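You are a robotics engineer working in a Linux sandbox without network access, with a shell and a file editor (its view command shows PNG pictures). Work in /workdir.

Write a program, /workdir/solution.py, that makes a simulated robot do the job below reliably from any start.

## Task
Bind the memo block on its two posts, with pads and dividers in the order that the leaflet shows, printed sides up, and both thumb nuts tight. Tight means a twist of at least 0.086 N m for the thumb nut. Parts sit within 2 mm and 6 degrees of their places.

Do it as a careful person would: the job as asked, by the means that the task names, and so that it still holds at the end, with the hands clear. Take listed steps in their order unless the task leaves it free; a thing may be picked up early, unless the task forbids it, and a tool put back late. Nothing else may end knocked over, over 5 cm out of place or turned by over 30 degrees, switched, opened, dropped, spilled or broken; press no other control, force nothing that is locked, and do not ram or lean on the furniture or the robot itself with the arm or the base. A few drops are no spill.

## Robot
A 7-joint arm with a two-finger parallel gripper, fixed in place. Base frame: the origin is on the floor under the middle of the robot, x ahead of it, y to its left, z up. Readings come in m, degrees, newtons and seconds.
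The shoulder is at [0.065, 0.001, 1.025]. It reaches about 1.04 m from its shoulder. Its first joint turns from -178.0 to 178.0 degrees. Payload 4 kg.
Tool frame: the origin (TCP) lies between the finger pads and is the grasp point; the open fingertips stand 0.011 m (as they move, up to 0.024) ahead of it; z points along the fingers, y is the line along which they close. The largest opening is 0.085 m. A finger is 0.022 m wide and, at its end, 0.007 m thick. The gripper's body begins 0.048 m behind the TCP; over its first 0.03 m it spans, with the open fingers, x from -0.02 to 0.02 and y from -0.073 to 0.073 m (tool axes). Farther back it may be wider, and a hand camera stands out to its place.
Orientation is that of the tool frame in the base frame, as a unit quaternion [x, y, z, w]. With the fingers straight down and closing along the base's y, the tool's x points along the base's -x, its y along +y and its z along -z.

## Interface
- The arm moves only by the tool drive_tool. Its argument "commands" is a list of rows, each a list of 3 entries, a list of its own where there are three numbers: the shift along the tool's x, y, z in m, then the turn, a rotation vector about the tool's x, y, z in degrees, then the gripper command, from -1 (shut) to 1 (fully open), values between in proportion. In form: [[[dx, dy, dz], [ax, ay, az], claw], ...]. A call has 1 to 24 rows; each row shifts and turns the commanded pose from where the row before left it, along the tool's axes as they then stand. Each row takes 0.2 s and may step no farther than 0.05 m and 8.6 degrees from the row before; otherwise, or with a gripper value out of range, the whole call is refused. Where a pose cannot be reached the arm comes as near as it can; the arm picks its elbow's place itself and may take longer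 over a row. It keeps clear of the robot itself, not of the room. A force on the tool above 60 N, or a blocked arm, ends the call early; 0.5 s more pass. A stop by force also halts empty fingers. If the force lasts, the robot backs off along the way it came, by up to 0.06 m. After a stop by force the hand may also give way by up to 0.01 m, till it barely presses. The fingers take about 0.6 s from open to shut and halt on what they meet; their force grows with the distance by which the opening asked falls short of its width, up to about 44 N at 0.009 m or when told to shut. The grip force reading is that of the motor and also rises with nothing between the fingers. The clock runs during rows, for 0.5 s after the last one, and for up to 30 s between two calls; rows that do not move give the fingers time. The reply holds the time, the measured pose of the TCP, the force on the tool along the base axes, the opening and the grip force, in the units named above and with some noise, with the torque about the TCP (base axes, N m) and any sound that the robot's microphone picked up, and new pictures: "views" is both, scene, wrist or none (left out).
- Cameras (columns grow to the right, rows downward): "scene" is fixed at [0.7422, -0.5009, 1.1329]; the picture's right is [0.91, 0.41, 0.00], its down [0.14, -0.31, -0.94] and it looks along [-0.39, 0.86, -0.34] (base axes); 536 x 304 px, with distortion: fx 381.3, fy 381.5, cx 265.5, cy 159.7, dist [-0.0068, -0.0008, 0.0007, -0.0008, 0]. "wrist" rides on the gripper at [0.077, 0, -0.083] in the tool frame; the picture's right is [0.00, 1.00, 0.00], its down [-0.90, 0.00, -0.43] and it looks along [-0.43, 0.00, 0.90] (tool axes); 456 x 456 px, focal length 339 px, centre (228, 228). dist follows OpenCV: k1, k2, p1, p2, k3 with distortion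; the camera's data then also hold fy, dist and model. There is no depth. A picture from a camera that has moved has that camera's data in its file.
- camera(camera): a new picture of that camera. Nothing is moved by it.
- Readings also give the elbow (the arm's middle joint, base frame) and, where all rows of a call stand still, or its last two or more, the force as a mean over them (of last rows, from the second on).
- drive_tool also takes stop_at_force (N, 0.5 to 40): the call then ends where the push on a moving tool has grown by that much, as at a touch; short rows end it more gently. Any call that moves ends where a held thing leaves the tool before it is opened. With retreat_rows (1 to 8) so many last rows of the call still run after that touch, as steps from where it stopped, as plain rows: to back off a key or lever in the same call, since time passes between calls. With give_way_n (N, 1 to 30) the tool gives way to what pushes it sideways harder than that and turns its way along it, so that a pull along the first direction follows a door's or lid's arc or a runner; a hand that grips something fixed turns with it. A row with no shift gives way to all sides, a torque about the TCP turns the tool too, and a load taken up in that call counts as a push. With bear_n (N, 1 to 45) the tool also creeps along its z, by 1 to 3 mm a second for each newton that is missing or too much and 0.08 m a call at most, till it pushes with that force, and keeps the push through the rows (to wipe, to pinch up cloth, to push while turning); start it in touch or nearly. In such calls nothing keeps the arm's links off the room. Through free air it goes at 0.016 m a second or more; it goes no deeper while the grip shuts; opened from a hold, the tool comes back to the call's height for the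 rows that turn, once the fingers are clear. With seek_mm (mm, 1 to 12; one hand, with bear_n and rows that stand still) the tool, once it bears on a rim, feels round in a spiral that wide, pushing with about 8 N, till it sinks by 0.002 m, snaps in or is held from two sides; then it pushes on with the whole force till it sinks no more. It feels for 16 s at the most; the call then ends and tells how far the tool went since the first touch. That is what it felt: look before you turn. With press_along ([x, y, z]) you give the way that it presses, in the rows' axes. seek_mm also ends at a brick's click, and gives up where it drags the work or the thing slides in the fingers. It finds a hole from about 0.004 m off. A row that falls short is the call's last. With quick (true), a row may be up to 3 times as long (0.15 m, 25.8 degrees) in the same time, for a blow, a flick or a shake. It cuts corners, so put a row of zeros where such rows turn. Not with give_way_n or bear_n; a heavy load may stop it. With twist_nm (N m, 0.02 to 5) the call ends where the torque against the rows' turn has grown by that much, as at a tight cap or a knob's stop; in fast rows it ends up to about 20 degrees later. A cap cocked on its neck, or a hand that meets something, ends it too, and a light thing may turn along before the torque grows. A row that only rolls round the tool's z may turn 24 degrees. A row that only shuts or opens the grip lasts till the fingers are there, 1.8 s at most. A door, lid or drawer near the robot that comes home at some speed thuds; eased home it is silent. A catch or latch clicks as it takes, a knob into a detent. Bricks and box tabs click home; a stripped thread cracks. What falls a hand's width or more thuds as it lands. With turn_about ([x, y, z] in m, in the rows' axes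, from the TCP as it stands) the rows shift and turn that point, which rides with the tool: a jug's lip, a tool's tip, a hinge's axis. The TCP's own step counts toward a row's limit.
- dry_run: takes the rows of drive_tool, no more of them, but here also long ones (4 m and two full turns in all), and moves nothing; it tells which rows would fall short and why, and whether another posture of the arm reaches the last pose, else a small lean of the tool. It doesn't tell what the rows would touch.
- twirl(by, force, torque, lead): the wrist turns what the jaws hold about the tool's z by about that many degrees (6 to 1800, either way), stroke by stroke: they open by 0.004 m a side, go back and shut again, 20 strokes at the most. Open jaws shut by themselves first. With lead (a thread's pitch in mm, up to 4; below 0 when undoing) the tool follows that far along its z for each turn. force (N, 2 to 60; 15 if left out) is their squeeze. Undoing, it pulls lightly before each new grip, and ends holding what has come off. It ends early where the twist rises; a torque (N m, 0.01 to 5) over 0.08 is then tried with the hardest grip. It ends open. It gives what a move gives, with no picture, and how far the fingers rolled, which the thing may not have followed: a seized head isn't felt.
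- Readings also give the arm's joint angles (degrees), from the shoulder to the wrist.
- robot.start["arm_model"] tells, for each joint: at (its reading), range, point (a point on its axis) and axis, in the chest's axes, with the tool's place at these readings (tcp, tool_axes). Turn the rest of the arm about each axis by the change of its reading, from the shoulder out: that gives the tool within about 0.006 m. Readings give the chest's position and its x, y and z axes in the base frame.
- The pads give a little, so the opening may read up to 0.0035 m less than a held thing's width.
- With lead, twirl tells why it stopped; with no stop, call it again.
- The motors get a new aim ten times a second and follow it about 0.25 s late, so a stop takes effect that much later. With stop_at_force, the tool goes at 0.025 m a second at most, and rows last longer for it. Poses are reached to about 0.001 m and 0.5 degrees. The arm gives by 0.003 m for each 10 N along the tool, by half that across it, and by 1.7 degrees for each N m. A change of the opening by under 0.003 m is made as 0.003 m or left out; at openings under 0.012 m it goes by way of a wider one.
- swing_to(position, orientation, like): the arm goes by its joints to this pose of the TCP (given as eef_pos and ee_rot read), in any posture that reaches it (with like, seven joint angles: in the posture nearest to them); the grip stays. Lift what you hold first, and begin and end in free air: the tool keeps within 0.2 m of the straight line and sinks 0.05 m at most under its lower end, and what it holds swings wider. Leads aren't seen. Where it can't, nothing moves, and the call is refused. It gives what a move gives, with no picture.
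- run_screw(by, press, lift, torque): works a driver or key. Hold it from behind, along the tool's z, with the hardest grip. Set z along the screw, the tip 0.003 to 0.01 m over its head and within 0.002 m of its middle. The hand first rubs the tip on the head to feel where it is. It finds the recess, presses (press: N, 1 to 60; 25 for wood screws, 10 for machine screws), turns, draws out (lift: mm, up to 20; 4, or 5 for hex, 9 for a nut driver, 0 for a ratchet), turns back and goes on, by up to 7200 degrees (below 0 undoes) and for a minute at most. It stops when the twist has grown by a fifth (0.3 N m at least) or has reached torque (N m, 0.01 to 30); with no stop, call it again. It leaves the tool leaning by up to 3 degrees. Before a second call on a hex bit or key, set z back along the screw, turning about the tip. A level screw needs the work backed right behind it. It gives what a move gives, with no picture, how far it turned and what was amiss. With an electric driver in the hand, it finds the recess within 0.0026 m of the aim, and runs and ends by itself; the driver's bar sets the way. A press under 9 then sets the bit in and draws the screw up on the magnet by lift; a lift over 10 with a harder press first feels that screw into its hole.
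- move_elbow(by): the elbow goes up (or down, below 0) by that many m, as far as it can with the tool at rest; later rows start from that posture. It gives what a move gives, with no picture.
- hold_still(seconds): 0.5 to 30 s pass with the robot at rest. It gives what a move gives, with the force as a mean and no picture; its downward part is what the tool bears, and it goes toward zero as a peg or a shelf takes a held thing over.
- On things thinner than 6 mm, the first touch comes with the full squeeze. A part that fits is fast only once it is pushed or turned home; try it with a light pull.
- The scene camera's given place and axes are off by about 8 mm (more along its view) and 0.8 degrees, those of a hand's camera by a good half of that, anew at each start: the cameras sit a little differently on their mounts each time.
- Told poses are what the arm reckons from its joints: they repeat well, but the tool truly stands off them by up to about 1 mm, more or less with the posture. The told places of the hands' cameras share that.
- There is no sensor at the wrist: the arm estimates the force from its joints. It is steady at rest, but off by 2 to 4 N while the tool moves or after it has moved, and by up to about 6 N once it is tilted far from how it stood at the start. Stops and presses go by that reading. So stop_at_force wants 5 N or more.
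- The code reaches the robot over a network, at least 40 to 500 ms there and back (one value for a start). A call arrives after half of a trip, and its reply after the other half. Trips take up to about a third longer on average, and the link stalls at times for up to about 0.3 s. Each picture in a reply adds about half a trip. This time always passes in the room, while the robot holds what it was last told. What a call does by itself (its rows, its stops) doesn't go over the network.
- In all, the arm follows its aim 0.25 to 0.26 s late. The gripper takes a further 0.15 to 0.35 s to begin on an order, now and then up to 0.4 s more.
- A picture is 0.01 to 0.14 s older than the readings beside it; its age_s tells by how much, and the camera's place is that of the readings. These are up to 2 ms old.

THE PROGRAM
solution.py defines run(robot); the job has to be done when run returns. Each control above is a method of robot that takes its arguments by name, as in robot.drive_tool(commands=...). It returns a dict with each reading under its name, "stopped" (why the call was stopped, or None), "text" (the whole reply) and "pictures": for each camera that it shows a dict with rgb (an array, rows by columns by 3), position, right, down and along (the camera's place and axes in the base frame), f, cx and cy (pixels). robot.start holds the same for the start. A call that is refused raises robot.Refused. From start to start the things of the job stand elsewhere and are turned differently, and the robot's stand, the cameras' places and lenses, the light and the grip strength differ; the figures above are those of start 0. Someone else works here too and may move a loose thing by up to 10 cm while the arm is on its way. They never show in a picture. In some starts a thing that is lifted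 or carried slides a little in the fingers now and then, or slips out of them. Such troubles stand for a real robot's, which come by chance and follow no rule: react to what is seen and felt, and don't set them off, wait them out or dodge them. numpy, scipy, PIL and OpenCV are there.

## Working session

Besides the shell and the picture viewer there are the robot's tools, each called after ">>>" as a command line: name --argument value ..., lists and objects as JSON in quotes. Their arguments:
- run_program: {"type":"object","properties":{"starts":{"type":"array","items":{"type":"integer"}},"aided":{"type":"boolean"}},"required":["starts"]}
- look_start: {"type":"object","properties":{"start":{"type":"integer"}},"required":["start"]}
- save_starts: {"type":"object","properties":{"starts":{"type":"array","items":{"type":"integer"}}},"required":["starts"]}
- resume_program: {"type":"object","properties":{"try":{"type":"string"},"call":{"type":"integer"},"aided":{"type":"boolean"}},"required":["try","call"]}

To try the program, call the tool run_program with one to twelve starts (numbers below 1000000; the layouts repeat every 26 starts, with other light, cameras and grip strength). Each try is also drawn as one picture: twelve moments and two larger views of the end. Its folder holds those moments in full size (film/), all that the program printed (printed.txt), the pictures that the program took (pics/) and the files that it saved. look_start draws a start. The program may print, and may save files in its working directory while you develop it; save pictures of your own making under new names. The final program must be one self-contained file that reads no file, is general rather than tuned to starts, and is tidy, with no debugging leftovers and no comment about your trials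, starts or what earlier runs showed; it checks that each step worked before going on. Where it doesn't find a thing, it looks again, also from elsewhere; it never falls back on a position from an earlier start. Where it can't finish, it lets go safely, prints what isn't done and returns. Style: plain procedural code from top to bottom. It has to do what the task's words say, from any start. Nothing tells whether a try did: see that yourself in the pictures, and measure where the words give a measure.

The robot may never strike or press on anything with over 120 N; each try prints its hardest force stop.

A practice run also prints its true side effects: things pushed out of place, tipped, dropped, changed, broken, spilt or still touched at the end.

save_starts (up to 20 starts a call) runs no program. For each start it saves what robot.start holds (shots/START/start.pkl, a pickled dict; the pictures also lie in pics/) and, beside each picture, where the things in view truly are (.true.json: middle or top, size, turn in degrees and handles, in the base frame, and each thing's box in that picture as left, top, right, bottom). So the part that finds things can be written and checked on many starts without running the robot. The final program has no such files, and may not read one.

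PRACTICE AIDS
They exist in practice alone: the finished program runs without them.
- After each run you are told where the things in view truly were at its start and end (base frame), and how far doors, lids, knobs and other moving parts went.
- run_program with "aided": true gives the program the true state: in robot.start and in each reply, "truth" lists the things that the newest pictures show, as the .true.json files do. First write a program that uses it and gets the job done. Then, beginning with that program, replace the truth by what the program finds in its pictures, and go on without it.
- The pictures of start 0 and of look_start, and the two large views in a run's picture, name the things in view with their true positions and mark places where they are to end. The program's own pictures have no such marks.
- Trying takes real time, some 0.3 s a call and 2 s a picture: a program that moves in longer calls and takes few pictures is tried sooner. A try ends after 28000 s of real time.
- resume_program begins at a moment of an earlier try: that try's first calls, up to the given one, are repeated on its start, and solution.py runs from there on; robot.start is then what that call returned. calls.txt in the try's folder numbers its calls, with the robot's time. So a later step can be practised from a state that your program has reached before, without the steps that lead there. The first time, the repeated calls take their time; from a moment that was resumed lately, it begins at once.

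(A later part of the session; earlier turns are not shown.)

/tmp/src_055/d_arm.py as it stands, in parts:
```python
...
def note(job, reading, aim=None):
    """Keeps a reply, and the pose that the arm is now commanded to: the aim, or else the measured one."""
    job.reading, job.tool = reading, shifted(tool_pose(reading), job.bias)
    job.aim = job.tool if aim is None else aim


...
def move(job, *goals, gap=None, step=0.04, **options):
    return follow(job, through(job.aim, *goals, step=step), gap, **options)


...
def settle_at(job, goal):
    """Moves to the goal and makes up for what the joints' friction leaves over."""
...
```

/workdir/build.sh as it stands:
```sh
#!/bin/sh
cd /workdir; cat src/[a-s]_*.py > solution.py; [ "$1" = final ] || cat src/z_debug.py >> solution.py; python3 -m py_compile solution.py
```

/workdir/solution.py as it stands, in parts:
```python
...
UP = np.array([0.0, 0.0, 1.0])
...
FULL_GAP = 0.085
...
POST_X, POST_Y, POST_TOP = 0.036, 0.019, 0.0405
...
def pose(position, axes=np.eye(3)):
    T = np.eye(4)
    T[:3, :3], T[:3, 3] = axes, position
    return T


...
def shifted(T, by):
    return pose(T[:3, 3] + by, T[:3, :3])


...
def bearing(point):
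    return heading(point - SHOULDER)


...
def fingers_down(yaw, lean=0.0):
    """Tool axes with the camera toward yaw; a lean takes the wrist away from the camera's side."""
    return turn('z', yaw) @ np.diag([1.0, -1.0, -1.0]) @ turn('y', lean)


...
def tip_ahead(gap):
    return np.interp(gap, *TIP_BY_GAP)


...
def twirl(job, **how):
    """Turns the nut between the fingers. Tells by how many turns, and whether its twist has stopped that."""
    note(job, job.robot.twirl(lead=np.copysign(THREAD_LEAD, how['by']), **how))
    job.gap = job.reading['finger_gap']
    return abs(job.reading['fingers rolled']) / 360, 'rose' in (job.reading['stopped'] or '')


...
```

View /workdir/tmp/lines055.png

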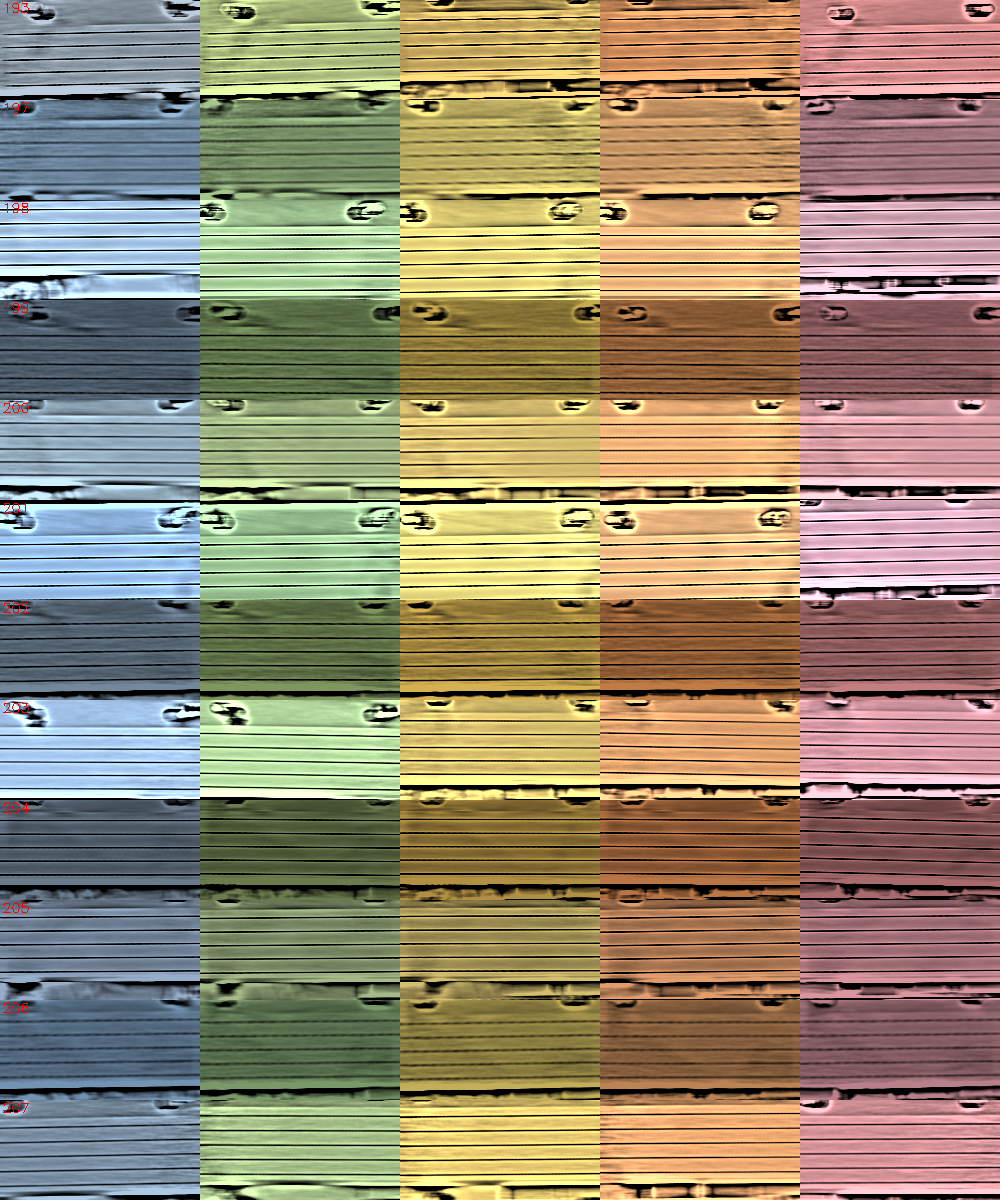

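>>> run_program --starts '[208,209,210,211,212,213,214,215,216,217,218,220]'

```text
start 208: the program ran to its end; ended at 1240 s after 648 calls; force stops 0; side effects: none; picture: runs/056_start208/film.png
truly, at the start (base frame, m): memo block base middle [0.394, 0.421, 0.773], turned 118.0 degrees; blue paper pad middle [0.115, 0.451, 0.757], turned 115.0 degrees; purple tab divider middle [0.563, 0.231, 0.754], turned -45.0 degrees; green paper pad middle [0.01, 0.553, 0.755], turned -48.0 degrees; teal tab divider middle [0.244, 0.561, 0.754], turned -48.0 degrees; yellow paper pad middle [0.479, 0.006, 0.752], turned -155.0 degrees; red tab divider middle [0.107, 0.438, 0.754], turned -48.0 degrees; orange paper pad middle [0.144, 0.734, 0.753], turned 26.0 degrees; white tab divider middle [0.668, 0.125, 0.754], turned -45.0 degrees; pink paper pad middle [0.191, 0.595, 0.757], turned 62.0 degrees; floral memo cover middle [0.674, 0.266, 0.744], turned 15.0 degrees; brass binding strip middle [0.541, -0.002, 0.754], turned -46.0 degrees; thumb nut middle [0.359, 0.232, 0.746], turned -73.0 degrees; thumb nut middle [0.235, 0.365, 0.746], turned 90.0 degrees; pad board middle [0.128, 0.558, 0.746], turned -48.0 degrees
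truly, at the end (base frame, m): memo block base middle [0.392, 0.42, 0.773], turned 118.0 degrees; blue paper pad middle [0.391, 0.42, 0.768], turned 118.0 degrees; green paper pad middle [0.39, 0.42, 0.774], turned 118.0 degrees; teal tab divider middle [0.394, 0.421, 0.777], turned 118.0 degrees; yellow paper pad middle [0.391, 0.419, 0.78], turned 118.0 degrees; red tab divider middle [0.393, 0.421, 0.783], turned 118.0 degrees; orange paper pad middle [0.391, 0.419, 0.786], turned 118.0 degrees; white tab divider middle [0.393, 0.421, 0.789], turned 118.0 degrees; pink paper pad middle [0.391, 0.419, 0.792], turned 118.0 degrees; floral memo cover middle [0.391, 0.42, 0.796], turned 118.0 degrees; brass binding strip middle [0.375, 0.411, 0.798], turned 118.0 degrees; thumb nut middle [0.358, 0.443, 0.806], turned -88.0 degrees; thumb nut middle [0.392, 0.38, 0.806], turned 49.0 degrees; memo block leaflet middle [0.532, 0.532, 0.873], turned -45.0 degrees

start 209: the program ran to its end; ended at 1208 s after 631 calls; force stops 0; side effects: none; picture: runs/056_start209/film.png
truly, at the start (base frame, m): memo block base middle [0.453, 0.47, 0.773], turned 84.0 degrees; blue paper pad middle [0.334, 0.578, 0.755], turned -45.0 degrees; purple tab divider middle [0.695, 0.31, 0.754], turned -42.0 degrees; green paper pad middle [0.087, 0.645, 0.75], turned -57.0 degrees; teal tab divider middle [0.397, 0.64, 0.754], turned -45.0 degrees; yellow paper pad middle [0.566, 0.366, 0.742], turned -75.0 degrees; red tab divider middle [0.267, 0.51, 0.754], turned -45.0 degrees; orange paper pad middle [0.33, 0.779, 0.75], turned -11.0 degrees; white tab divider middle [0.807, 0.21, 0.754], turned -42.0 degrees; pink paper pad middle [0.221, 0.554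, 0.757], turned 99.0 degrees; floral memo cover middle [0.792, 0.055, 0.749], turned 142.0 degrees; brass binding strip middle [0.688, 0.076, 0.754], turned -42.0 degrees; thumb nut middle [0.592, 0.094, 0.748], turned 3.0 degrees; thumb nut middle [0.466, 0.301, 0.746], turned 152.0 degrees; pad board middle [0.281, 0.631, 0.746], turned -45.0 degrees
truly, at the end (base frame, m): memo block base middle [0.452, 0.47, 0.773], turned 84.0 degrees; blue paper pad middle [0.45, 0.471, 0.768], turned 84.0 degrees; purple tab divider middle [0.454, 0.47, 0.771], turned 84.0 degrees; green paper pad middle [0.45, 0.471, 0.774], turned 84.0 degrees; teal tab divider middle [0.454, 0.47, 0.777], turned 84.0 degrees; yellow paper pad middle [0.45, 0.471, 0.78], turned 84.0 degrees; red tab divider middle [0.454, 0.47, 0.783], turned 84.0 degrees; orange paper pad middle [0.451, 0.471, 0.786], turned 84.0 degrees; white tab divider middle [0.454, 0.47, 0.789], turned 85.0 degrees; pink paper pad middle [0.45, 0.471, 0.792], turned 84.0 degrees; floral memo cover middle [0.45, 0.47, 0.796], turned 84.0 degrees; brass binding strip middle [0.434, 0.472, 0.798], turned 84.0 degrees; thumb nut middle [0.437, 0.508, 0.806], turned -7.0 degrees; thumb nut middle [0.429, 0.436, 0.806], turned 137.0 degrees

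start 210: the program ran to its end; ended at 1602 s after 692 calls; force stops 0; side effects: none; picture: runs/056_start210/film.png
truly, at the start (base frame, m): memo block base middle [0.403, 0.354, 0.773], turned 68.0 degrees; blue paper pad middle [0.289, 0.397, 0.745], turned -129.0 degrees; purple tab divider middle [0.64, 0.255, 0.754], turned -45.0 degrees; green paper pad middle [0.151, 0.465, 0.757], turned -91.0 degrees; teal tab divider middle [0.326, 0.569, 0.754], turned -45.0 degrees; yellow paper pad middle [0.706, -0.013, 0.751], turned 169.0 degrees; red tab divider middle [0.196, 0.439, 0.754], turned -45.0 degrees; orange paper pad middle [0.27, 0.685, 0.751], turned -141.0 degrees; white tab divider middle [0.746, 0.149, 0.754], turned -45.0 degrees; pink paper pad middle [0.051, 0.612, 0.752], turned 98.0 degrees; floral memo cover middle [0.815, 0.131, 0.754], turned -153.0 degrees; brass binding strip middle [0.618, 0.022, 0.754], turned -45.0 degrees; thumb nut middle [0.403, 0.154, 0.746], turned 1.0 degrees; thumb nut middle [0.441, 0.232, 0.746], turned 124.0 degrees
truly, at the end (base frame, m): memo block base middle [0.403, 0.355, 0.773], turned 68.0 degrees; blue paper pad middle [0.402, 0.355, 0.768], turned 68.0 degrees; purple tab divider middle [0.405, 0.355, 0.771], turned 68.0 degrees; green paper pad middle [0.401, 0.355, 0.774], turned 68.0 degrees; teal tab divider middle [0.405, 0.353, 0.777], turned 68.0 degrees; yellow paper pad middle [0.401, 0.355, 0.78], turned 67.0 degrees; red tab divider middle [0.405, 0.354, 0.783], turned 68.0 degrees; orange paper pad middle [0.401, 0.355, 0.786], turned 68.0 degrees; white tab divider middle [0.405, 0.354, 0.789], turned 68.0 degrees; pink paper pad middle [0.402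, 0.356, 0.792], turned 68.0 degrees; floral memo cover middle [0.401, 0.355, 0.796], turned 68.0 degrees; brass binding strip middle [0.386, 0.362, 0.798], turned 68.0 degrees; thumb nut middle [0.372, 0.328, 0.806], turned 0.0 degrees; thumb nut middle [0.399, 0.395, 0.806], turned 108.0 degrees; memo block leaflet middle [0.563, 0.569, 0.873], turned -46.0 degrees

start 211: the program ran to its end; ended at 1234 s after 621 calls; force stops 0; side effects: none; picture: runs/056_start211/film.png
truly, at the start (base frame, m): memo block base middle [0.359, 0.461, 0.773], turned -15.0 degrees; blue paper pad middle [0.051, 0.624, 0.753], turned 57.0 degrees; purple tab divider middle [0.564, 0.312, 0.754], turned -41.0 degrees; green paper pad middle [-0.011, 0.737, 0.746], turned 55.0 degrees; teal tab divider middle [0.253, 0.653, 0.754], turned -46.0 degrees; yellow paper pad middle [0.72, 0.248, 0.753], turned 17.0 degrees; red tab divider middle [0.122, 0.524, 0.754], turned -46.0 degrees; orange paper pad middle [0.184, 0.792, 0.75], turned -87.0 degrees; white tab divider middle [0.677, 0.214, 0.754], turned -41.0 degrees; pink paper pad middle [0.105, 0.457, 0.746], turned 132.0 degrees; floral memo cover middle [0.546, 0.093, 0.756], turned 72.0 degrees; brass binding strip middle [0.559, 0.078, 0.754], turned -41.0 degrees; thumb nut middle [0.419, 0.317, 0.746], turned -107.0 degrees; thumb nut middle [0.253, 0.392, 0.746], turned 178.0 degrees; cover board middle [0.563, 0.196, 0.746], turned -41.0 degrees; memo block leaflet middle [0.509, 0.635, 0.873], turned -45.0 degrees
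truly, at the end (base frame, m): memo block base middle [0.359, 0.463, 0.773], turned -15.0 degrees; blue paper pad middle [0.36, 0.465, 0.768], turned -15.0 degrees; purple tab divider middle [0.359, 0.461, 0.771], turned -15.0 degrees; green paper pad middle [0.36, 0.465, 0.774], turned -15.0 degrees; teal tab divider middle [0.358, 0.461, 0.777], turned -15.0 degrees; yellow paper pad middle [0.36, 0.464, 0.78], turned -15.0 degrees; red tab divider middle [0.359, 0.461, 0.783], turned -14.0 degrees; orange paper pad middle [0.36, 0.465, 0.786], turned -15.0 degrees; white tab divider middle [0.359, 0.461, 0.789], turned -15.0 degrees; pink paper pad middle [0.36, 0.465, 0.792], turned -15.0 degrees; floral memo cover middle [0.36, 0.464, 0.796], turned -14.0 degrees; brass binding strip middle [0.364, 0.481, 0.798], turned -14.0 degrees; thumb nut middle [0.329, 0.49, 0.806], turned -121.0 degrees; thumb nut middle [0.399, 0.472, 0.806], turned 138.0 degrees

start 212: the program ran to its end; ended at 1196 s after 639 calls; force stops 0; side effects: none; picture: runs/056_start212/film.png
truly, at the start (base frame, m): memo block base middle [0.383, 0.407, 0.773], turned 120.0 degrees; blue paper pad middle [0.135, 0.458, 0.757], turned 71.0 degrees; purple tab divider middle [0.61, 0.267, 0.754], turned -46.0 degrees; green paper pad middle [0.26, 0.551, 0.756], turned -82.0 degrees; teal tab divider middle [0.292, 0.595, 0.754], turned -46.0 degrees; yellow paper pad middle [0.582, 0.044, 0.757], turned -168.0 degrees; red tab divider middle [0.16, 0.467, 0.754], turned -46.0 degrees; orange paper pad middle [0.238, 0.766, 0.746], turned 68.0 degrees; white tab divider middle [0.714, 0.16, 0.754], turned -41.0 degrees; pink paper pad middle [0.048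, 0.699, 0.75], turned -56.0 degrees; floral memo cover middle [0.755, 0.208, 0.75], turned 158.0 degrees; brass binding strip middle [0.583, 0.035, 0.754], turned -47.0 degrees; thumb nut middle [0.353, 0.276, 0.746], turned 153.0 degrees; thumb nut middle [0.466, 0.32, 0.746], turned 5.0 degrees; pad board middle [0.177, 0.588, 0.746], turned -46.0 degrees; memo block leaflet middle [0.568, 0.569, 0.873], turned -45.0 degrees
truly, at the end (base frame, m): memo block base middle [0.381, 0.407, 0.773], turned 120.0 degrees; blue paper pad middle [0.38, 0.406, 0.768], turned 120.0 degrees; purple tab divider middle [0.383, 0.408, 0.771], turned 120.0 degrees; green paper pad middle [0.38, 0.406, 0.774], turned 119.0 degrees; teal tab divider middle [0.383, 0.408, 0.777], turned 120.0 degrees; yellow paper pad middle [0.38, 0.406, 0.78], turned 119.0 degrees; red tab divider middle [0.383, 0.408, 0.783], turned 120.0 degrees; orange paper pad middle [0.379, 0.406, 0.786], turned 120.0 degrees; white tab divider middle [0.383, 0.409, 0.789], turned 120.0 degrees; pink paper pad middle [0.379, 0.406, 0.792], turned 119.0 degrees; floral memo cover middle [0.38, 0.406, 0.796], turned 120.0 degrees; brass binding strip middle [0.365, 0.399, 0.798], turned 120.0 degrees; thumb nut middle [0.347, 0.429, 0.806], turned 126.0 degrees; thumb nut middle [0.383, 0.367, 0.806], turned -24.0 degrees; memo block leaflet middle [0.568, 0.569, 0.873], turned -45.0 degrees
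Lost from the fingers, to be picked up again: strip
Lost from the fingers, to be picked up again: nut

start 213: the program ran to its end; ended at 1398 s after 641 calls; force stops 0; side effects: none; picture: runs/056_start213/film.png
truly, at the start (base frame, m): memo block base middle [0.375, 0.285, 0.773], turned 3.0 degrees; blue paper pad middle [0.201, 0.334, 0.751], turned -129.0 degrees; purple tab divider middle [0.574, 0.237, 0.754], turned -46.0 degrees; green paper pad middle [0.025, 0.597, 0.75], turned 15.0 degrees; teal tab divider middle [0.291, 0.534, 0.754], turned -45.0 degrees; yellow paper pad middle [0.597, -0.053, 0.751], turned -160.0 degrees; red tab divider middle [0.161, 0.404, 0.754], turned -45.0 degrees; orange paper pad middle [0.329, 0.717, 0.742], turned -86.0 degrees; white tab divider middle [0.679, 0.13, 0.754], turned -46.0 degrees; pink paper pad middle [0.287, 0.523, 0.757], turned 168.0 degrees; floral memo cover middle [0.538, 0.012, 0.756], turned -151.0 degrees; brass binding strip middle [0.549, 0.004, 0.754], turned -46.0 degrees; thumb nut middle [0.498, 0.334, 0.746], turned -64.0 degrees; thumb nut middle [0.495, 0.171, 0.752], turned -129.0 degrees; pad board middle [0.175, 0.525, 0.746], turned -45.0 degrees
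truly, at the end (base frame, m): memo block base middle [0.376, 0.286, 0.773], turned 2.0 degrees; blue paper pad middle [0.376, 0.287, 0.768], turned 3.0 degrees; purple tab divider middle [0.376, 0.284, 0.771], turned 2.0 degrees; green paper pad middle [0.376, 0.289, 0.774], turned 2.0 degrees; teal tab divider middle [0.376, 0.284, 0.777], turned 3.0 degrees; yellow paper pad middle [0.377, 0.288, 0.78], turned 3.0 degrees; red tab divider middle [0.377, 0.284, 0.783], turned 3.0 degrees; orange paper pad middle [0.376, 0.289, 0.786], turned 2.0 degrees; white tab divider middle [0.377, 0.284, 0.789], turned 2.0 degrees; pink paper pad middle [0.377, 0.288, 0.792], turned 3.0 degrees; floral memo cover middle [0.376, 0.288, 0.796], turned 2.0 degrees; brass binding strip middle [0.376, 0.306, 0.798], turned 3.0 degrees; thumb nut middle [0.34, 0.303, 0.806], turned -87.0 degrees; thumb nut middle [0.411, 0.306, 0.806], turned -134.0 degrees; memo block leaflet middle [0.576, 0.48, 0.873], turned -45.0 degrees
Lost from the fingers, to be picked up again: blue

start 214: the program ran to its end; ended at 1355 s after 640 calls; force stops 0; side effects: none; picture: runs/056_start214/film.png
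truly, at the start (base frame, m): memo block base middle [0.466, 0.306, 0.773], turned 178.0 degrees; blue paper pad middle [0.075, 0.486, 0.746], turned 130.0 degrees; purple tab divider middle [0.715, 0.181, 0.754], turned -47.0 degrees; green paper pad middle [0.2, 0.546, 0.753], turned 69.0 degrees; teal tab divider middle [0.397, 0.499, 0.754], turned -45.0 degrees; yellow paper pad middle [0.646, 0.207, 0.755], turned 30.0 degrees; red tab divider middle [0.267, 0.368, 0.754], turned -45.0 degrees; orange paper pad middle [0.293, 0.607, 0.755], turned -45.0 degrees; white tab divider middle [0.817, 0.071, 0.754], turned -47.0 degrees; pink paper pad middle [0.385, 0.661, 0.742], turned 132.0 degrees; floral memo cover middle [0.851, 0.002, 0.752], turned -162.0 degrees; brass binding strip middle [0.685, -0.052, 0.754], turned -47.0 degrees; thumb nut middle [0.477, 0.153, 0.746], turned -173.0 degrees; thumb nut middle [0.734, -0.048, 0.752], turned -56.0 degrees; pad board middle [0.281, 0.489, 0.746], turned -45.0 degrees
truly, at the end (base frame, m): memo block base middle [0.466, 0.304, 0.773], turned 178.0 degrees; blue paper pad middle [0.466, 0.303, 0.768], turned 177.0 degrees; purple tab divider middle [0.467, 0.306, 0.771], turned 178.0 degrees; green paper pad middle [0.467, 0.303, 0.774], turned 178.0 degrees; teal tab divider middle [0.467, 0.307, 0.777], turned 178.0 degrees; yellow paper pad middle [0.467, 0.303, 0.78], turned 178.0 degrees; red tab divider middle [0.466, 0.306, 0.783], turned 178.0 degrees; orange paper pad middle [0.466, 0.303, 0.786], turned 178.0 degrees; white tab divider middle [0.466, 0.306, 0.789], turned 178.0 degrees; pink paper pad middle [0.467, 0.302, 0.792], turned 178.0 degrees; floral memo cover middle [0.466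, 0.302, 0.796], turned 178.0 degrees; brass binding strip middle [0.466, 0.285, 0.798], turned -2.0 degrees; thumb nut middle [0.502, 0.284, 0.806], turned 165.0 degrees; thumb nut middle [0.43, 0.287, 0.806], turned -97.0 degrees

start 215: the program ran to its end; ended at 1354 s after 652 calls; force stops 0; side effects: none; picture: runs/056_start215/film.png
truly, at the start (base frame, m): memo block base middle [0.494, 0.457, 0.773], turned 116.0 degrees; blue paper pad middle [0.199, 0.46, 0.757], turned -175.0 degrees; purple tab divider middle [0.67, 0.308, 0.754], turned -44.0 degrees; green paper pad middle [0.093, 0.547, 0.748], turned -129.0 degrees; teal tab divider middle [0.345, 0.575, 0.754], turned -49.0 degrees; yellow paper pad middle [0.874, 0.207, 0.751], turned -145.0 degrees; red tab divider middle [0.206, 0.455, 0.754], turned -49.0 degrees; orange paper pad middle [0.376, 0.743, 0.742], turned 93.0 degrees; white tab divider middle [0.777, 0.203, 0.754], turned -44.0 degrees; pink paper pad middle [0.34, 0.52, 0.756], turned -144.0 degrees; floral memo cover middle [0.459, 0.184, 0.745], turned 137.0 degrees; brass binding strip middle [0.651, 0.075, 0.754], turned -44.0 degrees; thumb nut middle [0.378, 0.359, 0.746], turned 70.0 degrees; thumb nut middle [0.541, 0.209, 0.752], turned 22.0 degrees; cover board middle [0.662, 0.193, 0.746], turned -44.0 degrees
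truly, at the end (base frame, m): memo block base middle [0.492, 0.456, 0.773], turned 116.0 degrees; blue paper pad middle [0.49, 0.455, 0.768], turned 116.0 degrees; purple tab divider middle [0.494, 0.457, 0.771], turned 116.0 degrees; green paper pad middle [0.491, 0.455, 0.774], turned 116.0 degrees; teal tab divider middle [0.494, 0.457, 0.777], turned 116.0 degrees; yellow paper pad middle [0.49, 0.455, 0.78], turned 116.0 degrees; red tab divider middle [0.494, 0.457, 0.783], turned 116.0 degrees; orange paper pad middle [0.491, 0.456, 0.786], turned 116.0 degrees; white tab divider middle [0.494, 0.457, 0.789], turned 116.0 degrees; pink paper pad middle [0.491, 0.455, 0.792], turned 116.0 degrees; floral memo cover middle [0.49, 0.456, 0.796], turned 116.0 degrees; brass binding strip middle [0.475, 0.448, 0.798], turned 116.0 degrees; thumb nut middle [0.491, 0.415, 0.806], turned 34.0 degrees; thumb nut middle [0.459, 0.48, 0.806], turned 10.0 degrees

start 216: the program ran to its end; ended at 1448 s after 718 calls; force stops 0; side effects: none; picture: runs/056_start216/film.png
truly, at the start (base frame, m): memo block base middle [0.477, 0.356, 0.773], turned -143.0 degrees; blue paper pad middle [0.207, 0.692, 0.754], turned -125.0 degrees; purple tab divider middle [0.672, 0.253, 0.754], turned -44.0 degrees; green paper pad middle [0.161, 0.531, 0.754], turned 132.0 degrees; teal tab divider middle [0.366, 0.586, 0.754], turned -39.0 degrees; yellow paper pad middle [0.621, 0.231, 0.756], turned -6.0 degrees; red tab divider middle [0.25, 0.444, 0.754], turned -40.0 degrees; orange paper pad middle [0.324, 0.653, 0.756], turned 22.0 degrees; white tab divider middle [0.779, 0.148, 0.754], turned -44.0 degrees; pink paper pad middle [0.297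, 0.376, 0.75], turned -140.0 degrees; floral memo cover middle [0.733, -0.011, 0.749], turned 97.0 degrees; brass binding strip middle [0.653, 0.019, 0.754], turned -44.0 degrees; thumb nut middle [0.578, 0.428, 0.746], turned -7.0 degrees; thumb nut middle [0.929, 0.237, 0.746], turned 95.0 degrees; cover board middle [0.664, 0.137, 0.746], turned -44.0 degrees; memo block leaflet middle [0.639, 0.568, 0.873], turned -43.0 degrees
truly, at the end (base frame, m): memo block base middle [0.478, 0.356, 0.773], turned -143.0 degrees; blue paper pad middle [0.479, 0.354, 0.768], turned -142.0 degrees; purple tab divider middle [0.476, 0.357, 0.771], turned -143.0 degrees; green paper pad middle [0.48, 0.354, 0.774], turned -143.0 degrees; teal tab divider middle [0.478, 0.357, 0.777], turned -143.0 degrees; yellow paper pad middle [0.479, 0.354, 0.78], turned -142.0 degrees; red tab divider middle [0.477, 0.357, 0.783], turned -142.0 degrees; orange paper pad middle [0.479, 0.354, 0.786], turned -143.0 degrees; white tab divider middle [0.477, 0.357, 0.789], turned -143.0 degrees; pink paper pad middle [0.48, 0.354, 0.792], turned -143.0 degrees; floral memo cover middle [0.479, 0.353, 0.796], turned -143.0 degrees; brass binding strip middle [0.49, 0.34, 0.798], turned 37.0 degrees; thumb nut middle [0.518, 0.363, 0.806], turned 17.0 degrees; thumb nut middle [0.461, 0.319, 0.806], turned 30.0 degrees

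start 217: the program ran to its end; ended at 1200 s after 661 calls; force stops 0; side effects: none; picture: runs/056_start217/film.png
truly, at the start (base frame, m): memo block base middle [0.458, 0.417, 0.773], turned 8.0 degrees; blue paper pad middle [0.276, 0.738, 0.747], turned -161.0 degrees; purple tab divider middle [0.64, 0.326, 0.754], turned -45.0 degrees; green paper pad middle [0.027, 0.62, 0.752], turned 150.0 degrees; teal tab divider middle [0.33, 0.593, 0.754], turned -49.0 degrees; yellow paper pad middle [0.781, 0.36, 0.742], turned 95.0 degrees; red tab divider middle [0.192, 0.472, 0.754], turned -49.0 degrees; orange paper pad middle [0.21, 0.467, 0.757], turned 135.0 degrees; white tab divider middle [0.746, 0.22, 0.754], turned -45.0 degrees; pink paper pad middle [0.141, 0.662, 0.754], turned -36.0 degrees; floral memo cover middle [0.567, 0.312, 0.753], turned 143.0 degrees; brass binding strip middle [0.619, 0.093, 0.754], turned -45.0 degrees; thumb nut middle [0.571, 0.046, 0.746], turned -124.0 degrees; thumb nut middle [0.396, 0.301, 0.746], turned -5.0 degrees; cover board middle [0.631, 0.211, 0.746], turned -45.0 degrees
truly, at the end (base frame, m): memo block base middle [0.459, 0.419, 0.773], turned 8.0 degrees; blue paper pad middle [0.458, 0.421, 0.768], turned 7.0 degrees; purple tab divider middle [0.459, 0.418, 0.771], turned 7.0 degrees; green paper pad middle [0.459, 0.422, 0.774], turned 8.0 degrees; teal tab divider middle [0.459, 0.417, 0.777], turned 8.0 degrees; yellow paper pad middle [0.458, 0.421, 0.78], turned 8.0 degrees; red tab divider middle [0.458, 0.418, 0.783], turned 8.0 degrees; orange paper pad middle [0.458, 0.421, 0.786], turned 7.0 degrees; white tab divider middle [0.458, 0.418, 0.789],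 turned 7.0 degrees; pink paper pad middle [0.458, 0.421, 0.792], turned 8.0 degrees; floral memo cover middle [0.458, 0.422, 0.796], turned 8.0 degrees; brass binding strip middle [0.456, 0.438, 0.798], turned 8.0 degrees; thumb nut middle [0.492, 0.443, 0.806], turned -126.0 degrees; thumb nut middle [0.42, 0.433, 0.806], turned -27.0 degrees

start 218: the program ran to its end; ended at 1286 s after 697 calls; force stops 0; side effects: none; picture: runs/056_start218/film.png
truly, at the start (base frame, m): memo block base middle [0.442, 0.414, 0.773], turned -34.0 degrees; blue paper pad middle [0.3, 0.54, 0.757], turned 73.0 degrees; purple tab divider middle [0.603, 0.285, 0.754], turned -42.0 degrees; green paper pad middle [0.22, 0.37, 0.75], turned 167.0 degrees; teal tab divider middle [0.309, 0.588, 0.754], turned -42.0 degrees; yellow paper pad middle [0.717, 0.125, 0.756], turned 27.0 degrees; red tab divider middle [0.187, 0.45, 0.754], turned -42.0 degrees; orange paper pad middle [0.283, 0.677, 0.753], turned 39.0 degrees; white tab divider middle [0.714, 0.185, 0.754], turned -42.0 degrees; pink paper pad middle [0.029, 0.601, 0.752], turned 2.0 degrees; floral memo cover middle [0.636, -0.007, 0.753], turned -102.0 degrees; brass binding strip middle [0.594, 0.051, 0.754], turned -42.0 degrees; thumb nut middle [0.374, 0.308, 0.746], turned -112.0 degrees; thumb nut middle [0.308, 0.307, 0.746], turned -20.0 degrees; cover board middle [0.6, 0.169, 0.746], turned -42.0 degrees
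truly, at the end (base frame, m): memo block base middle [0.443, 0.415, 0.773], turned -34.0 degrees; blue paper pad middle [0.444, 0.417, 0.768], turned -34.0 degrees; purple tab divider middle [0.442, 0.414, 0.771], turned -34.0 degrees; green paper pad middle [0.445, 0.416, 0.774], turned -34.0 degrees; teal tab divider middle [0.442, 0.413, 0.777], turned -34.0 degrees; yellow paper pad middle [0.444, 0.418, 0.78], turned -34.0 degrees; red tab divider middle [0.443, 0.414, 0.783], turned -34.0 degrees; orange paper pad middle [0.445, 0.417, 0.786], turned -34.0 degrees; white tab divider middle [0.442, 0.414, 0.789], turned -34.0 degrees; pink paper pad middle [0.444, 0.417, 0.792], turned -34.0 degrees; floral memo cover middle [0.444, 0.417, 0.796], turned -34.0 degrees; brass binding strip middle [0.454, 0.431, 0.798], turned -34.0 degrees; thumb nut middle [0.424, 0.451, 0.806], turned -134.0 degrees; thumb nut middle [0.484, 0.411, 0.806], turned -68.0 degrees; memo block leaflet middle [0.573, 0.562, 0.873], turned -45.0 degrees
Lost from the fingers, to be picked up again: purple
Lost from the fingers, to be picked up again: cover
Lost from the fingers, to be picked up again: nut

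start 220: the program ran to its end; ended at 1560 s after 803 calls; force stops 0; side effects: none; picture: runs/056_start220/film.png
truly, at the start (base frame, m): memo block base middle [0.555, 0.416, 0.773], turned -24.0 degrees; blue paper pad middle [0.345, 0.845, 0.742], turned 110.0 degrees; purple tab divider middle [0.711, 0.326, 0.754], turned -45.0 degrees; green paper pad middle [0.089, 0.676, 0.752], turned 160.0 degrees; teal tab divider middle [0.376, 0.636, 0.754], turned -49.0 degrees; yellow paper pad middle [0.793, 0.296, 0.754], turned 123.0 degrees; red tab divider middle [0.238, 0.515, 0.754], turned -49.0 degrees; orange paper pad middle [0.459, 0.537, 0.742], turned -168.0 degrees; white tab divider middle [0.816, 0.22, 0.754], turned -46.0 degrees; pink paper pad middle [0.328, 0.459, 0.751], turned 145.0 degrees; floral memo cover middle [0.778, 0.028, 0.745], turned -160.0 degrees; brass binding strip middle [0.689, 0.092, 0.754], turned -45.0 degrees; thumb nut middle [0.515, 0.202, 0.75], turned 30.0 degrees; thumb nut middle [0.492, 0.267, 0.746], turned 98.0 degrees
truly, at the end (base frame, m): memo block base middle [0.555, 0.417, 0.773], turned -24.0 degrees; blue paper pad middle [0.556, 0.42, 0.768], turned -24.0 degrees; purple tab divider middle [0.555, 0.416, 0.771], turned -24.0 degrees; green paper pad middle [0.556, 0.42, 0.774], turned -24.0 degrees; teal tab divider middle [0.554, 0.415, 0.777], turned -24.0 degrees; yellow paper pad middle [0.556, 0.419, 0.78], turned -24.0 degrees; red tab divider middle [0.554, 0.416, 0.783], turned -24.0 degrees; orange paper pad middle [0.557, 0.419, 0.786], turned -24.0 degrees; white tab divider middle [0.554, 0.416, 0.789], turned -24.0 degrees; pink paper pad middle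 [0.556, 0.42, 0.792], turned -24.0 degrees; floral memo cover middle [0.556, 0.419, 0.796], turned -23.0 degrees; brass binding strip middle [0.564, 0.434, 0.798], turned -23.0 degrees; thumb nut middle [0.53, 0.449, 0.806], turned 37.0 degrees; thumb nut middle [0.596, 0.42, 0.806], turned 82.0 degrees
Lost from the fingers, to be picked up again: yellow
Lost from the fingers, to be picked up again: yellow
Lost from the fingers, to be picked up again: yellow
Lost from the fingers, to be picked up again: nut
```

```bash
cd /workdir && A="208,0.393,0.42,118 209,0.452,0.47,84 210,0.403,0.355,68 211,0.359,0.462,-15 212,0.382,0.407,120 213,0.376,0.286,2 214,0.466,0.305,178 215,0.493,0.456,116 216,0.478,0.356,-143 217,0.459,0.418,8 218,0.443,0.415,-34 220,0.555,0.417,-24"; python3 tmp/seated.py tmp/seated056.png $A | tr '\n' ' '; python3 tmp/lines.py tmp/lines056.png $A | tr '\n' ' '; python3 - <<'P'
import cv2,numpy as np
a,b=cv2.imread('tmp/seated056.png'),cv2.imread('tmp/lines056.png')
b=cv2.resize(b,None,fx=a.shape[0]/b.shape[0],fy=a.shape[0]/b.shape[0],interpolation=cv2.INTER_AREA)
a=cv2.resize(a,(1200,a.shape[0]),interpolation=cv2.INTER_AREA)
cv2.imwrite('tmp/both056.png',np.hstack([a,b]))
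P
cmp solution.py /tmp/final_055.py
```

```text
208 11 209 11 210 11 211 13 212 11 213 11 214 11 215 11 216 11 217 11 218 11 220 11 208 11 209 11 210 11 211 11 212 11 213 11 214 11 215 11 216 11 217 11 218 11 220 11 
```

View /workdir/tmp/both056.png

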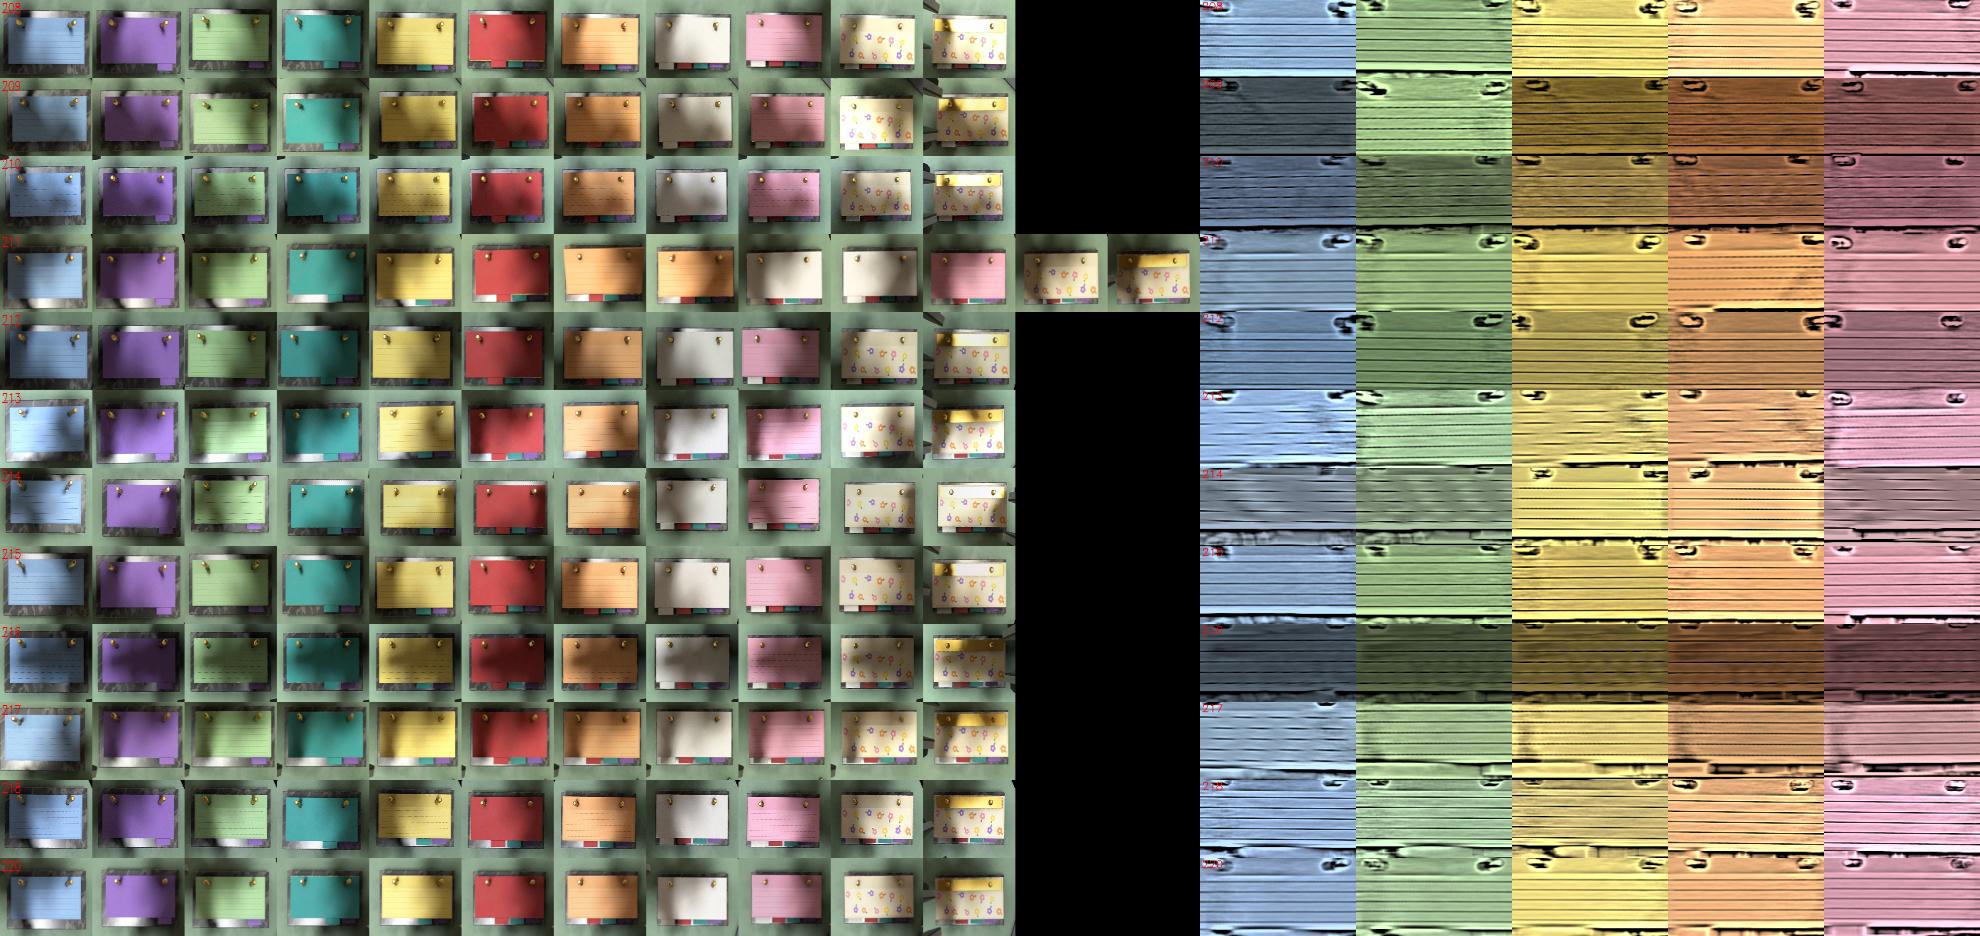

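```bash
cd /workdir && cat src/d_arm.py | sed -n 1,126p | grep -n "^def " ; tail -2 runs/056_start220/calls.txt runs/056_start217/calls.txt 2>/dev/null || (tail -n 2 runs/056_start220/calls.txt; tail -n 2 runs/056_start217/calls.txt)
cp /tmp/final_055.py solution.py; cat >> solution.py <<'P'


def run(robot):
    job = Record(robot=robot, gap=FULL_GAP, bias=np.zeros(3), mount=np.zeros(6), green=None, held=None)
    note(job, robot.start)
    places = {803: [(0.53, 0.449), (0.596, 0.42)], 661: [(0.492, 0.443), (0.42, 0.433)]}[803 if robot.start['clock'] > 1400 else 661]
    for x, y in places:
        T = pose((x, y, 0.766 + POST_TOP - 0.002 + tip_ahead(0.022)), fingers_down(bearing(np.array([x, y, 0.8]))))
        move(job, shifted(T, 0.08 * UP), gap=0.034)
        settle_at(job, shifted(T, 0.03 * UP))
        settle_at(job, T)
        r = robot.twirl(by=40, force=30, torque=0.11, lead=0.8)
        note(job, r); job.gap = r['finger_gap']
        print(r['fingers rolled'], r['stopped'], r['ft_torque'])
        move(job, shifted(job.aim, 0.08 * UP))
P
python3 -m py_compile solution.py
```

```text
5:def tool_pose(reading):
9:def note(job, reading, aim=None):
15:def off_aim(job):
20:def drive(job, path, **options):
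31:def between(A, B, step=0.04):
43:def through(start, *goals, step=0.04):
50:def follow(job, path, gap=None, **options):
64:def move(job, *goals, gap=None, step=0.04, **options):
68:def set_gap(job, gap):
72:def feel(job, shift, force=6.0):
79:def settle_at(job, goal):
91:def ease_down(job, goal, spots, depth):
108:def swing(job, goal):
118:def raise_elbow(job):
124:def holding(job):
802 1558.6 s drive_tool
803 1559.5 s drive_tool
660 1196.5 s drive_tool
661 1200.0 s drive_tool
```

>>> resume_program --try "056_start220" --call 803

```text
start 220: the program ran to its end; ended at 1608 s after 25 calls; force stops 0; side effects: none; picture: runs/057_start220/film.png
truly, at the start (base frame, m): memo block base middle [0.555, 0.416, 0.773], turned -24.0 degrees; blue paper pad middle [0.345, 0.845, 0.742], turned 110.0 degrees; purple tab divider middle [0.711, 0.326, 0.754], turned -45.0 degrees; green paper pad middle [0.089, 0.676, 0.752], turned 160.0 degrees; teal tab divider middle [0.376, 0.636, 0.754], turned -49.0 degrees; yellow paper pad middle [0.793, 0.296, 0.754], turned 123.0 degrees; red tab divider middle [0.238, 0.515, 0.754], turned -49.0 degrees; orange paper pad middle [0.459, 0.537, 0.742], turned -168.0 degrees; white tab divider middle [0.816, 0.22, 0.754], turned -46.0 degrees; pink paper pad middle [0.328, 0.459, 0.751], turned 145.0 degrees; floral memo cover middle [0.778, 0.028, 0.745], turned -160.0 degrees; brass binding strip middle [0.689, 0.092, 0.754], turned -45.0 degrees; thumb nut middle [0.515, 0.202, 0.75], turned 30.0 degrees; thumb nut middle [0.492, 0.267, 0.746], turned 98.0 degrees
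truly, at the end (base frame, m): memo block base middle [0.555, 0.417, 0.773], turned -24.0 degrees; blue paper pad middle [0.556, 0.42, 0.768], turned -24.0 degrees; purple tab divider middle [0.555, 0.416, 0.771], turned -24.0 degrees; green paper pad middle [0.556, 0.42, 0.774], turned -24.0 degrees; teal tab divider middle [0.554, 0.415, 0.777], turned -24.0 degrees; yellow paper pad middle [0.556, 0.419, 0.78], turned -24.0 degrees; red tab divider middle [0.554, 0.416, 0.783], turned -24.0 degrees; orange paper pad middle [0.557, 0.419, 0.786], turned -24.0 degrees; pink paper pad middle [0.556, 0.42, 0.792], turned -24.0 degrees; floral memo cover middle [0.556, 0.419, 0.796], turned -23.0 degrees; brass binding strip middle [0.564, 0.434, 0.798], turned -23.0 degrees; thumb nut middle [0.53, 0.449, 0.806], turned 32.0 degrees; thumb nut middle [0.596, 0.42, 0.806], turned 91.0 degrees; memo block leaflet middle [0.677, 0.608, 0.873], turned -45.0 degrees; cover board middle [0.701, 0.211, 0.746], turned -45.0 degrees; pad board middle [0.26, 0.634, 0.746], turned -49.0 degrees
0.0 the twist at the wrist rose to the torque asked for [-0.13, 0.18, -0.09]
1.0 the twist at the wrist rose to the torque asked for [-0.23, 0.17, -0.06]
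```

>>> resume_program --try "056_start217" --call 661

```text
start 217: the program ran to its end; ended at 1255 s after 39 calls; force stops 0; side effects: none; picture: runs/058_start217/film.png
truly, at the start (base frame, m): memo block base middle [0.458, 0.417, 0.773], turned 8.0 degrees; blue paper pad middle [0.276, 0.738, 0.747], turned -161.0 degrees; purple tab divider middle [0.64, 0.326, 0.754], turned -45.0 degrees; green paper pad middle [0.027, 0.62, 0.752], turned 150.0 degrees; teal tab divider middle [0.33, 0.593, 0.754], turned -49.0 degrees; yellow paper pad middle [0.781, 0.36, 0.742], turned 95.0 degrees; red tab divider middle [0.192, 0.472, 0.754], turned -49.0 degrees; orange paper pad middle [0.21, 0.467, 0.757], turned 135.0 degrees; white tab divider middle [0.746, 0.22, 0.754], turned -45.0 degrees; pink paper pad middle [0.141, 0.662, 0.754], turned -36.0 degrees; floral memo cover middle [0.567, 0.312, 0.753], turned 143.0 degrees; brass binding strip middle [0.619, 0.093, 0.754], turned -45.0 degrees; thumb nut middle [0.571, 0.046, 0.746], turned -124.0 degrees; thumb nut middle [0.396, 0.301, 0.746], turned -5.0 degrees; cover board middle [0.631, 0.211, 0.746], turned -45.0 degrees
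truly, at the end (base frame, m): memo block base middle [0.459, 0.419, 0.773], turned 7.0 degrees; blue paper pad middle [0.458, 0.421, 0.768], turned 7.0 degrees; purple tab divider middle [0.459, 0.418, 0.771], turned 7.0 degrees; green paper pad middle [0.459, 0.422, 0.774], turned 8.0 degrees; teal tab divider middle [0.459, 0.418, 0.777], turned 8.0 degrees; yellow paper pad middle [0.458, 0.422, 0.78], turned 8.0 degrees; red tab divider middle [0.459, 0.418, 0.783], turned 8.0 degrees; orange paper pad middle [0.458, 0.422, 0.786], turned 7.0 degrees; white tab divider middle [0.458, 0.418, 0.789], turned 7.0 degrees; pink paper pad middle [0.458, 0.422, 0.792], turned 8.0 degrees; floral memo cover middle [0.458, 0.422, 0.796], turned 8.0 degrees; brass binding strip middle [0.456, 0.438, 0.798], turned 8.0 degrees; thumb nut middle [0.492, 0.443, 0.806], turned -122.0 degrees; thumb nut middle [0.421, 0.434, 0.806], turned -28.0 degrees; memo block leaflet middle [0.592, 0.609, 0.873], turned -46.0 degrees; pad board middle [0.214, 0.592, 0.746], turned -49.0 degrees
1.0 the twist at the wrist rose to the torque asked for [-0.06, -0.23, -0.08]
1.0 the twist at the wrist rose to the torque asked for [-0.4, -0.23, -0.01]
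```

```bash
cd /workdir && cp solution.py tmp/tight_test.py && ./build.sh final && cmp solution.py /tmp/final_055.py && cmp solution.py runs/056_start220/solution.py && echo restored; grep -c "^def run" solution.py; cat runs/057_start220/calls.txt | tail -26 | tr '\n' ';'; ls runs | head -30 | tr '\n' ' '
```

```text
restored
1
803 1559.5 s drive_tool;804 1561.9 s drive_tool;805 1563.2 s drive_tool;806 1564.2 s drive_tool;807 1565.1 s drive_tool;808 1566.1 s drive_tool;809 1567.0 s drive_tool;810 1568.0 s drive_tool;811 1568.9 s drive_tool;812 1569.8 s drive_tool;813 1570.8 s drive_tool;814 1571.9 s drive_tool;815 1572.9 s drive_tool;816 1573.8 s drive_tool;817 1574.8 s drive_tool;818 1575.7 s drive_tool;819 1576.7 s drive_tool;820 1588.5 s twirl;821 1589.6 s drive_tool;822 1590.8 s drive_tool;823 1592.3 s drive_tool;824 1593.2 s drive_tool;825 1594.4 s drive_tool;826 1595.3 s drive_tool;827 1606.8 s twirl;828 1608.0 s drive_tool;002_start1 004_start2 006_start2 007_start12 007_start18 007_start7 008_start12 009_start12 010_start12 011_start12 012_start12 013_start12 014_start12 015_start104 015_start105 015_start107 015_start109 015_start112 015_start113 015_start115 015_start116 015_start118 015_start122 015_start123 015_start129 016_start115 017_start104 017_start107 018_start104 018_start107 
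```

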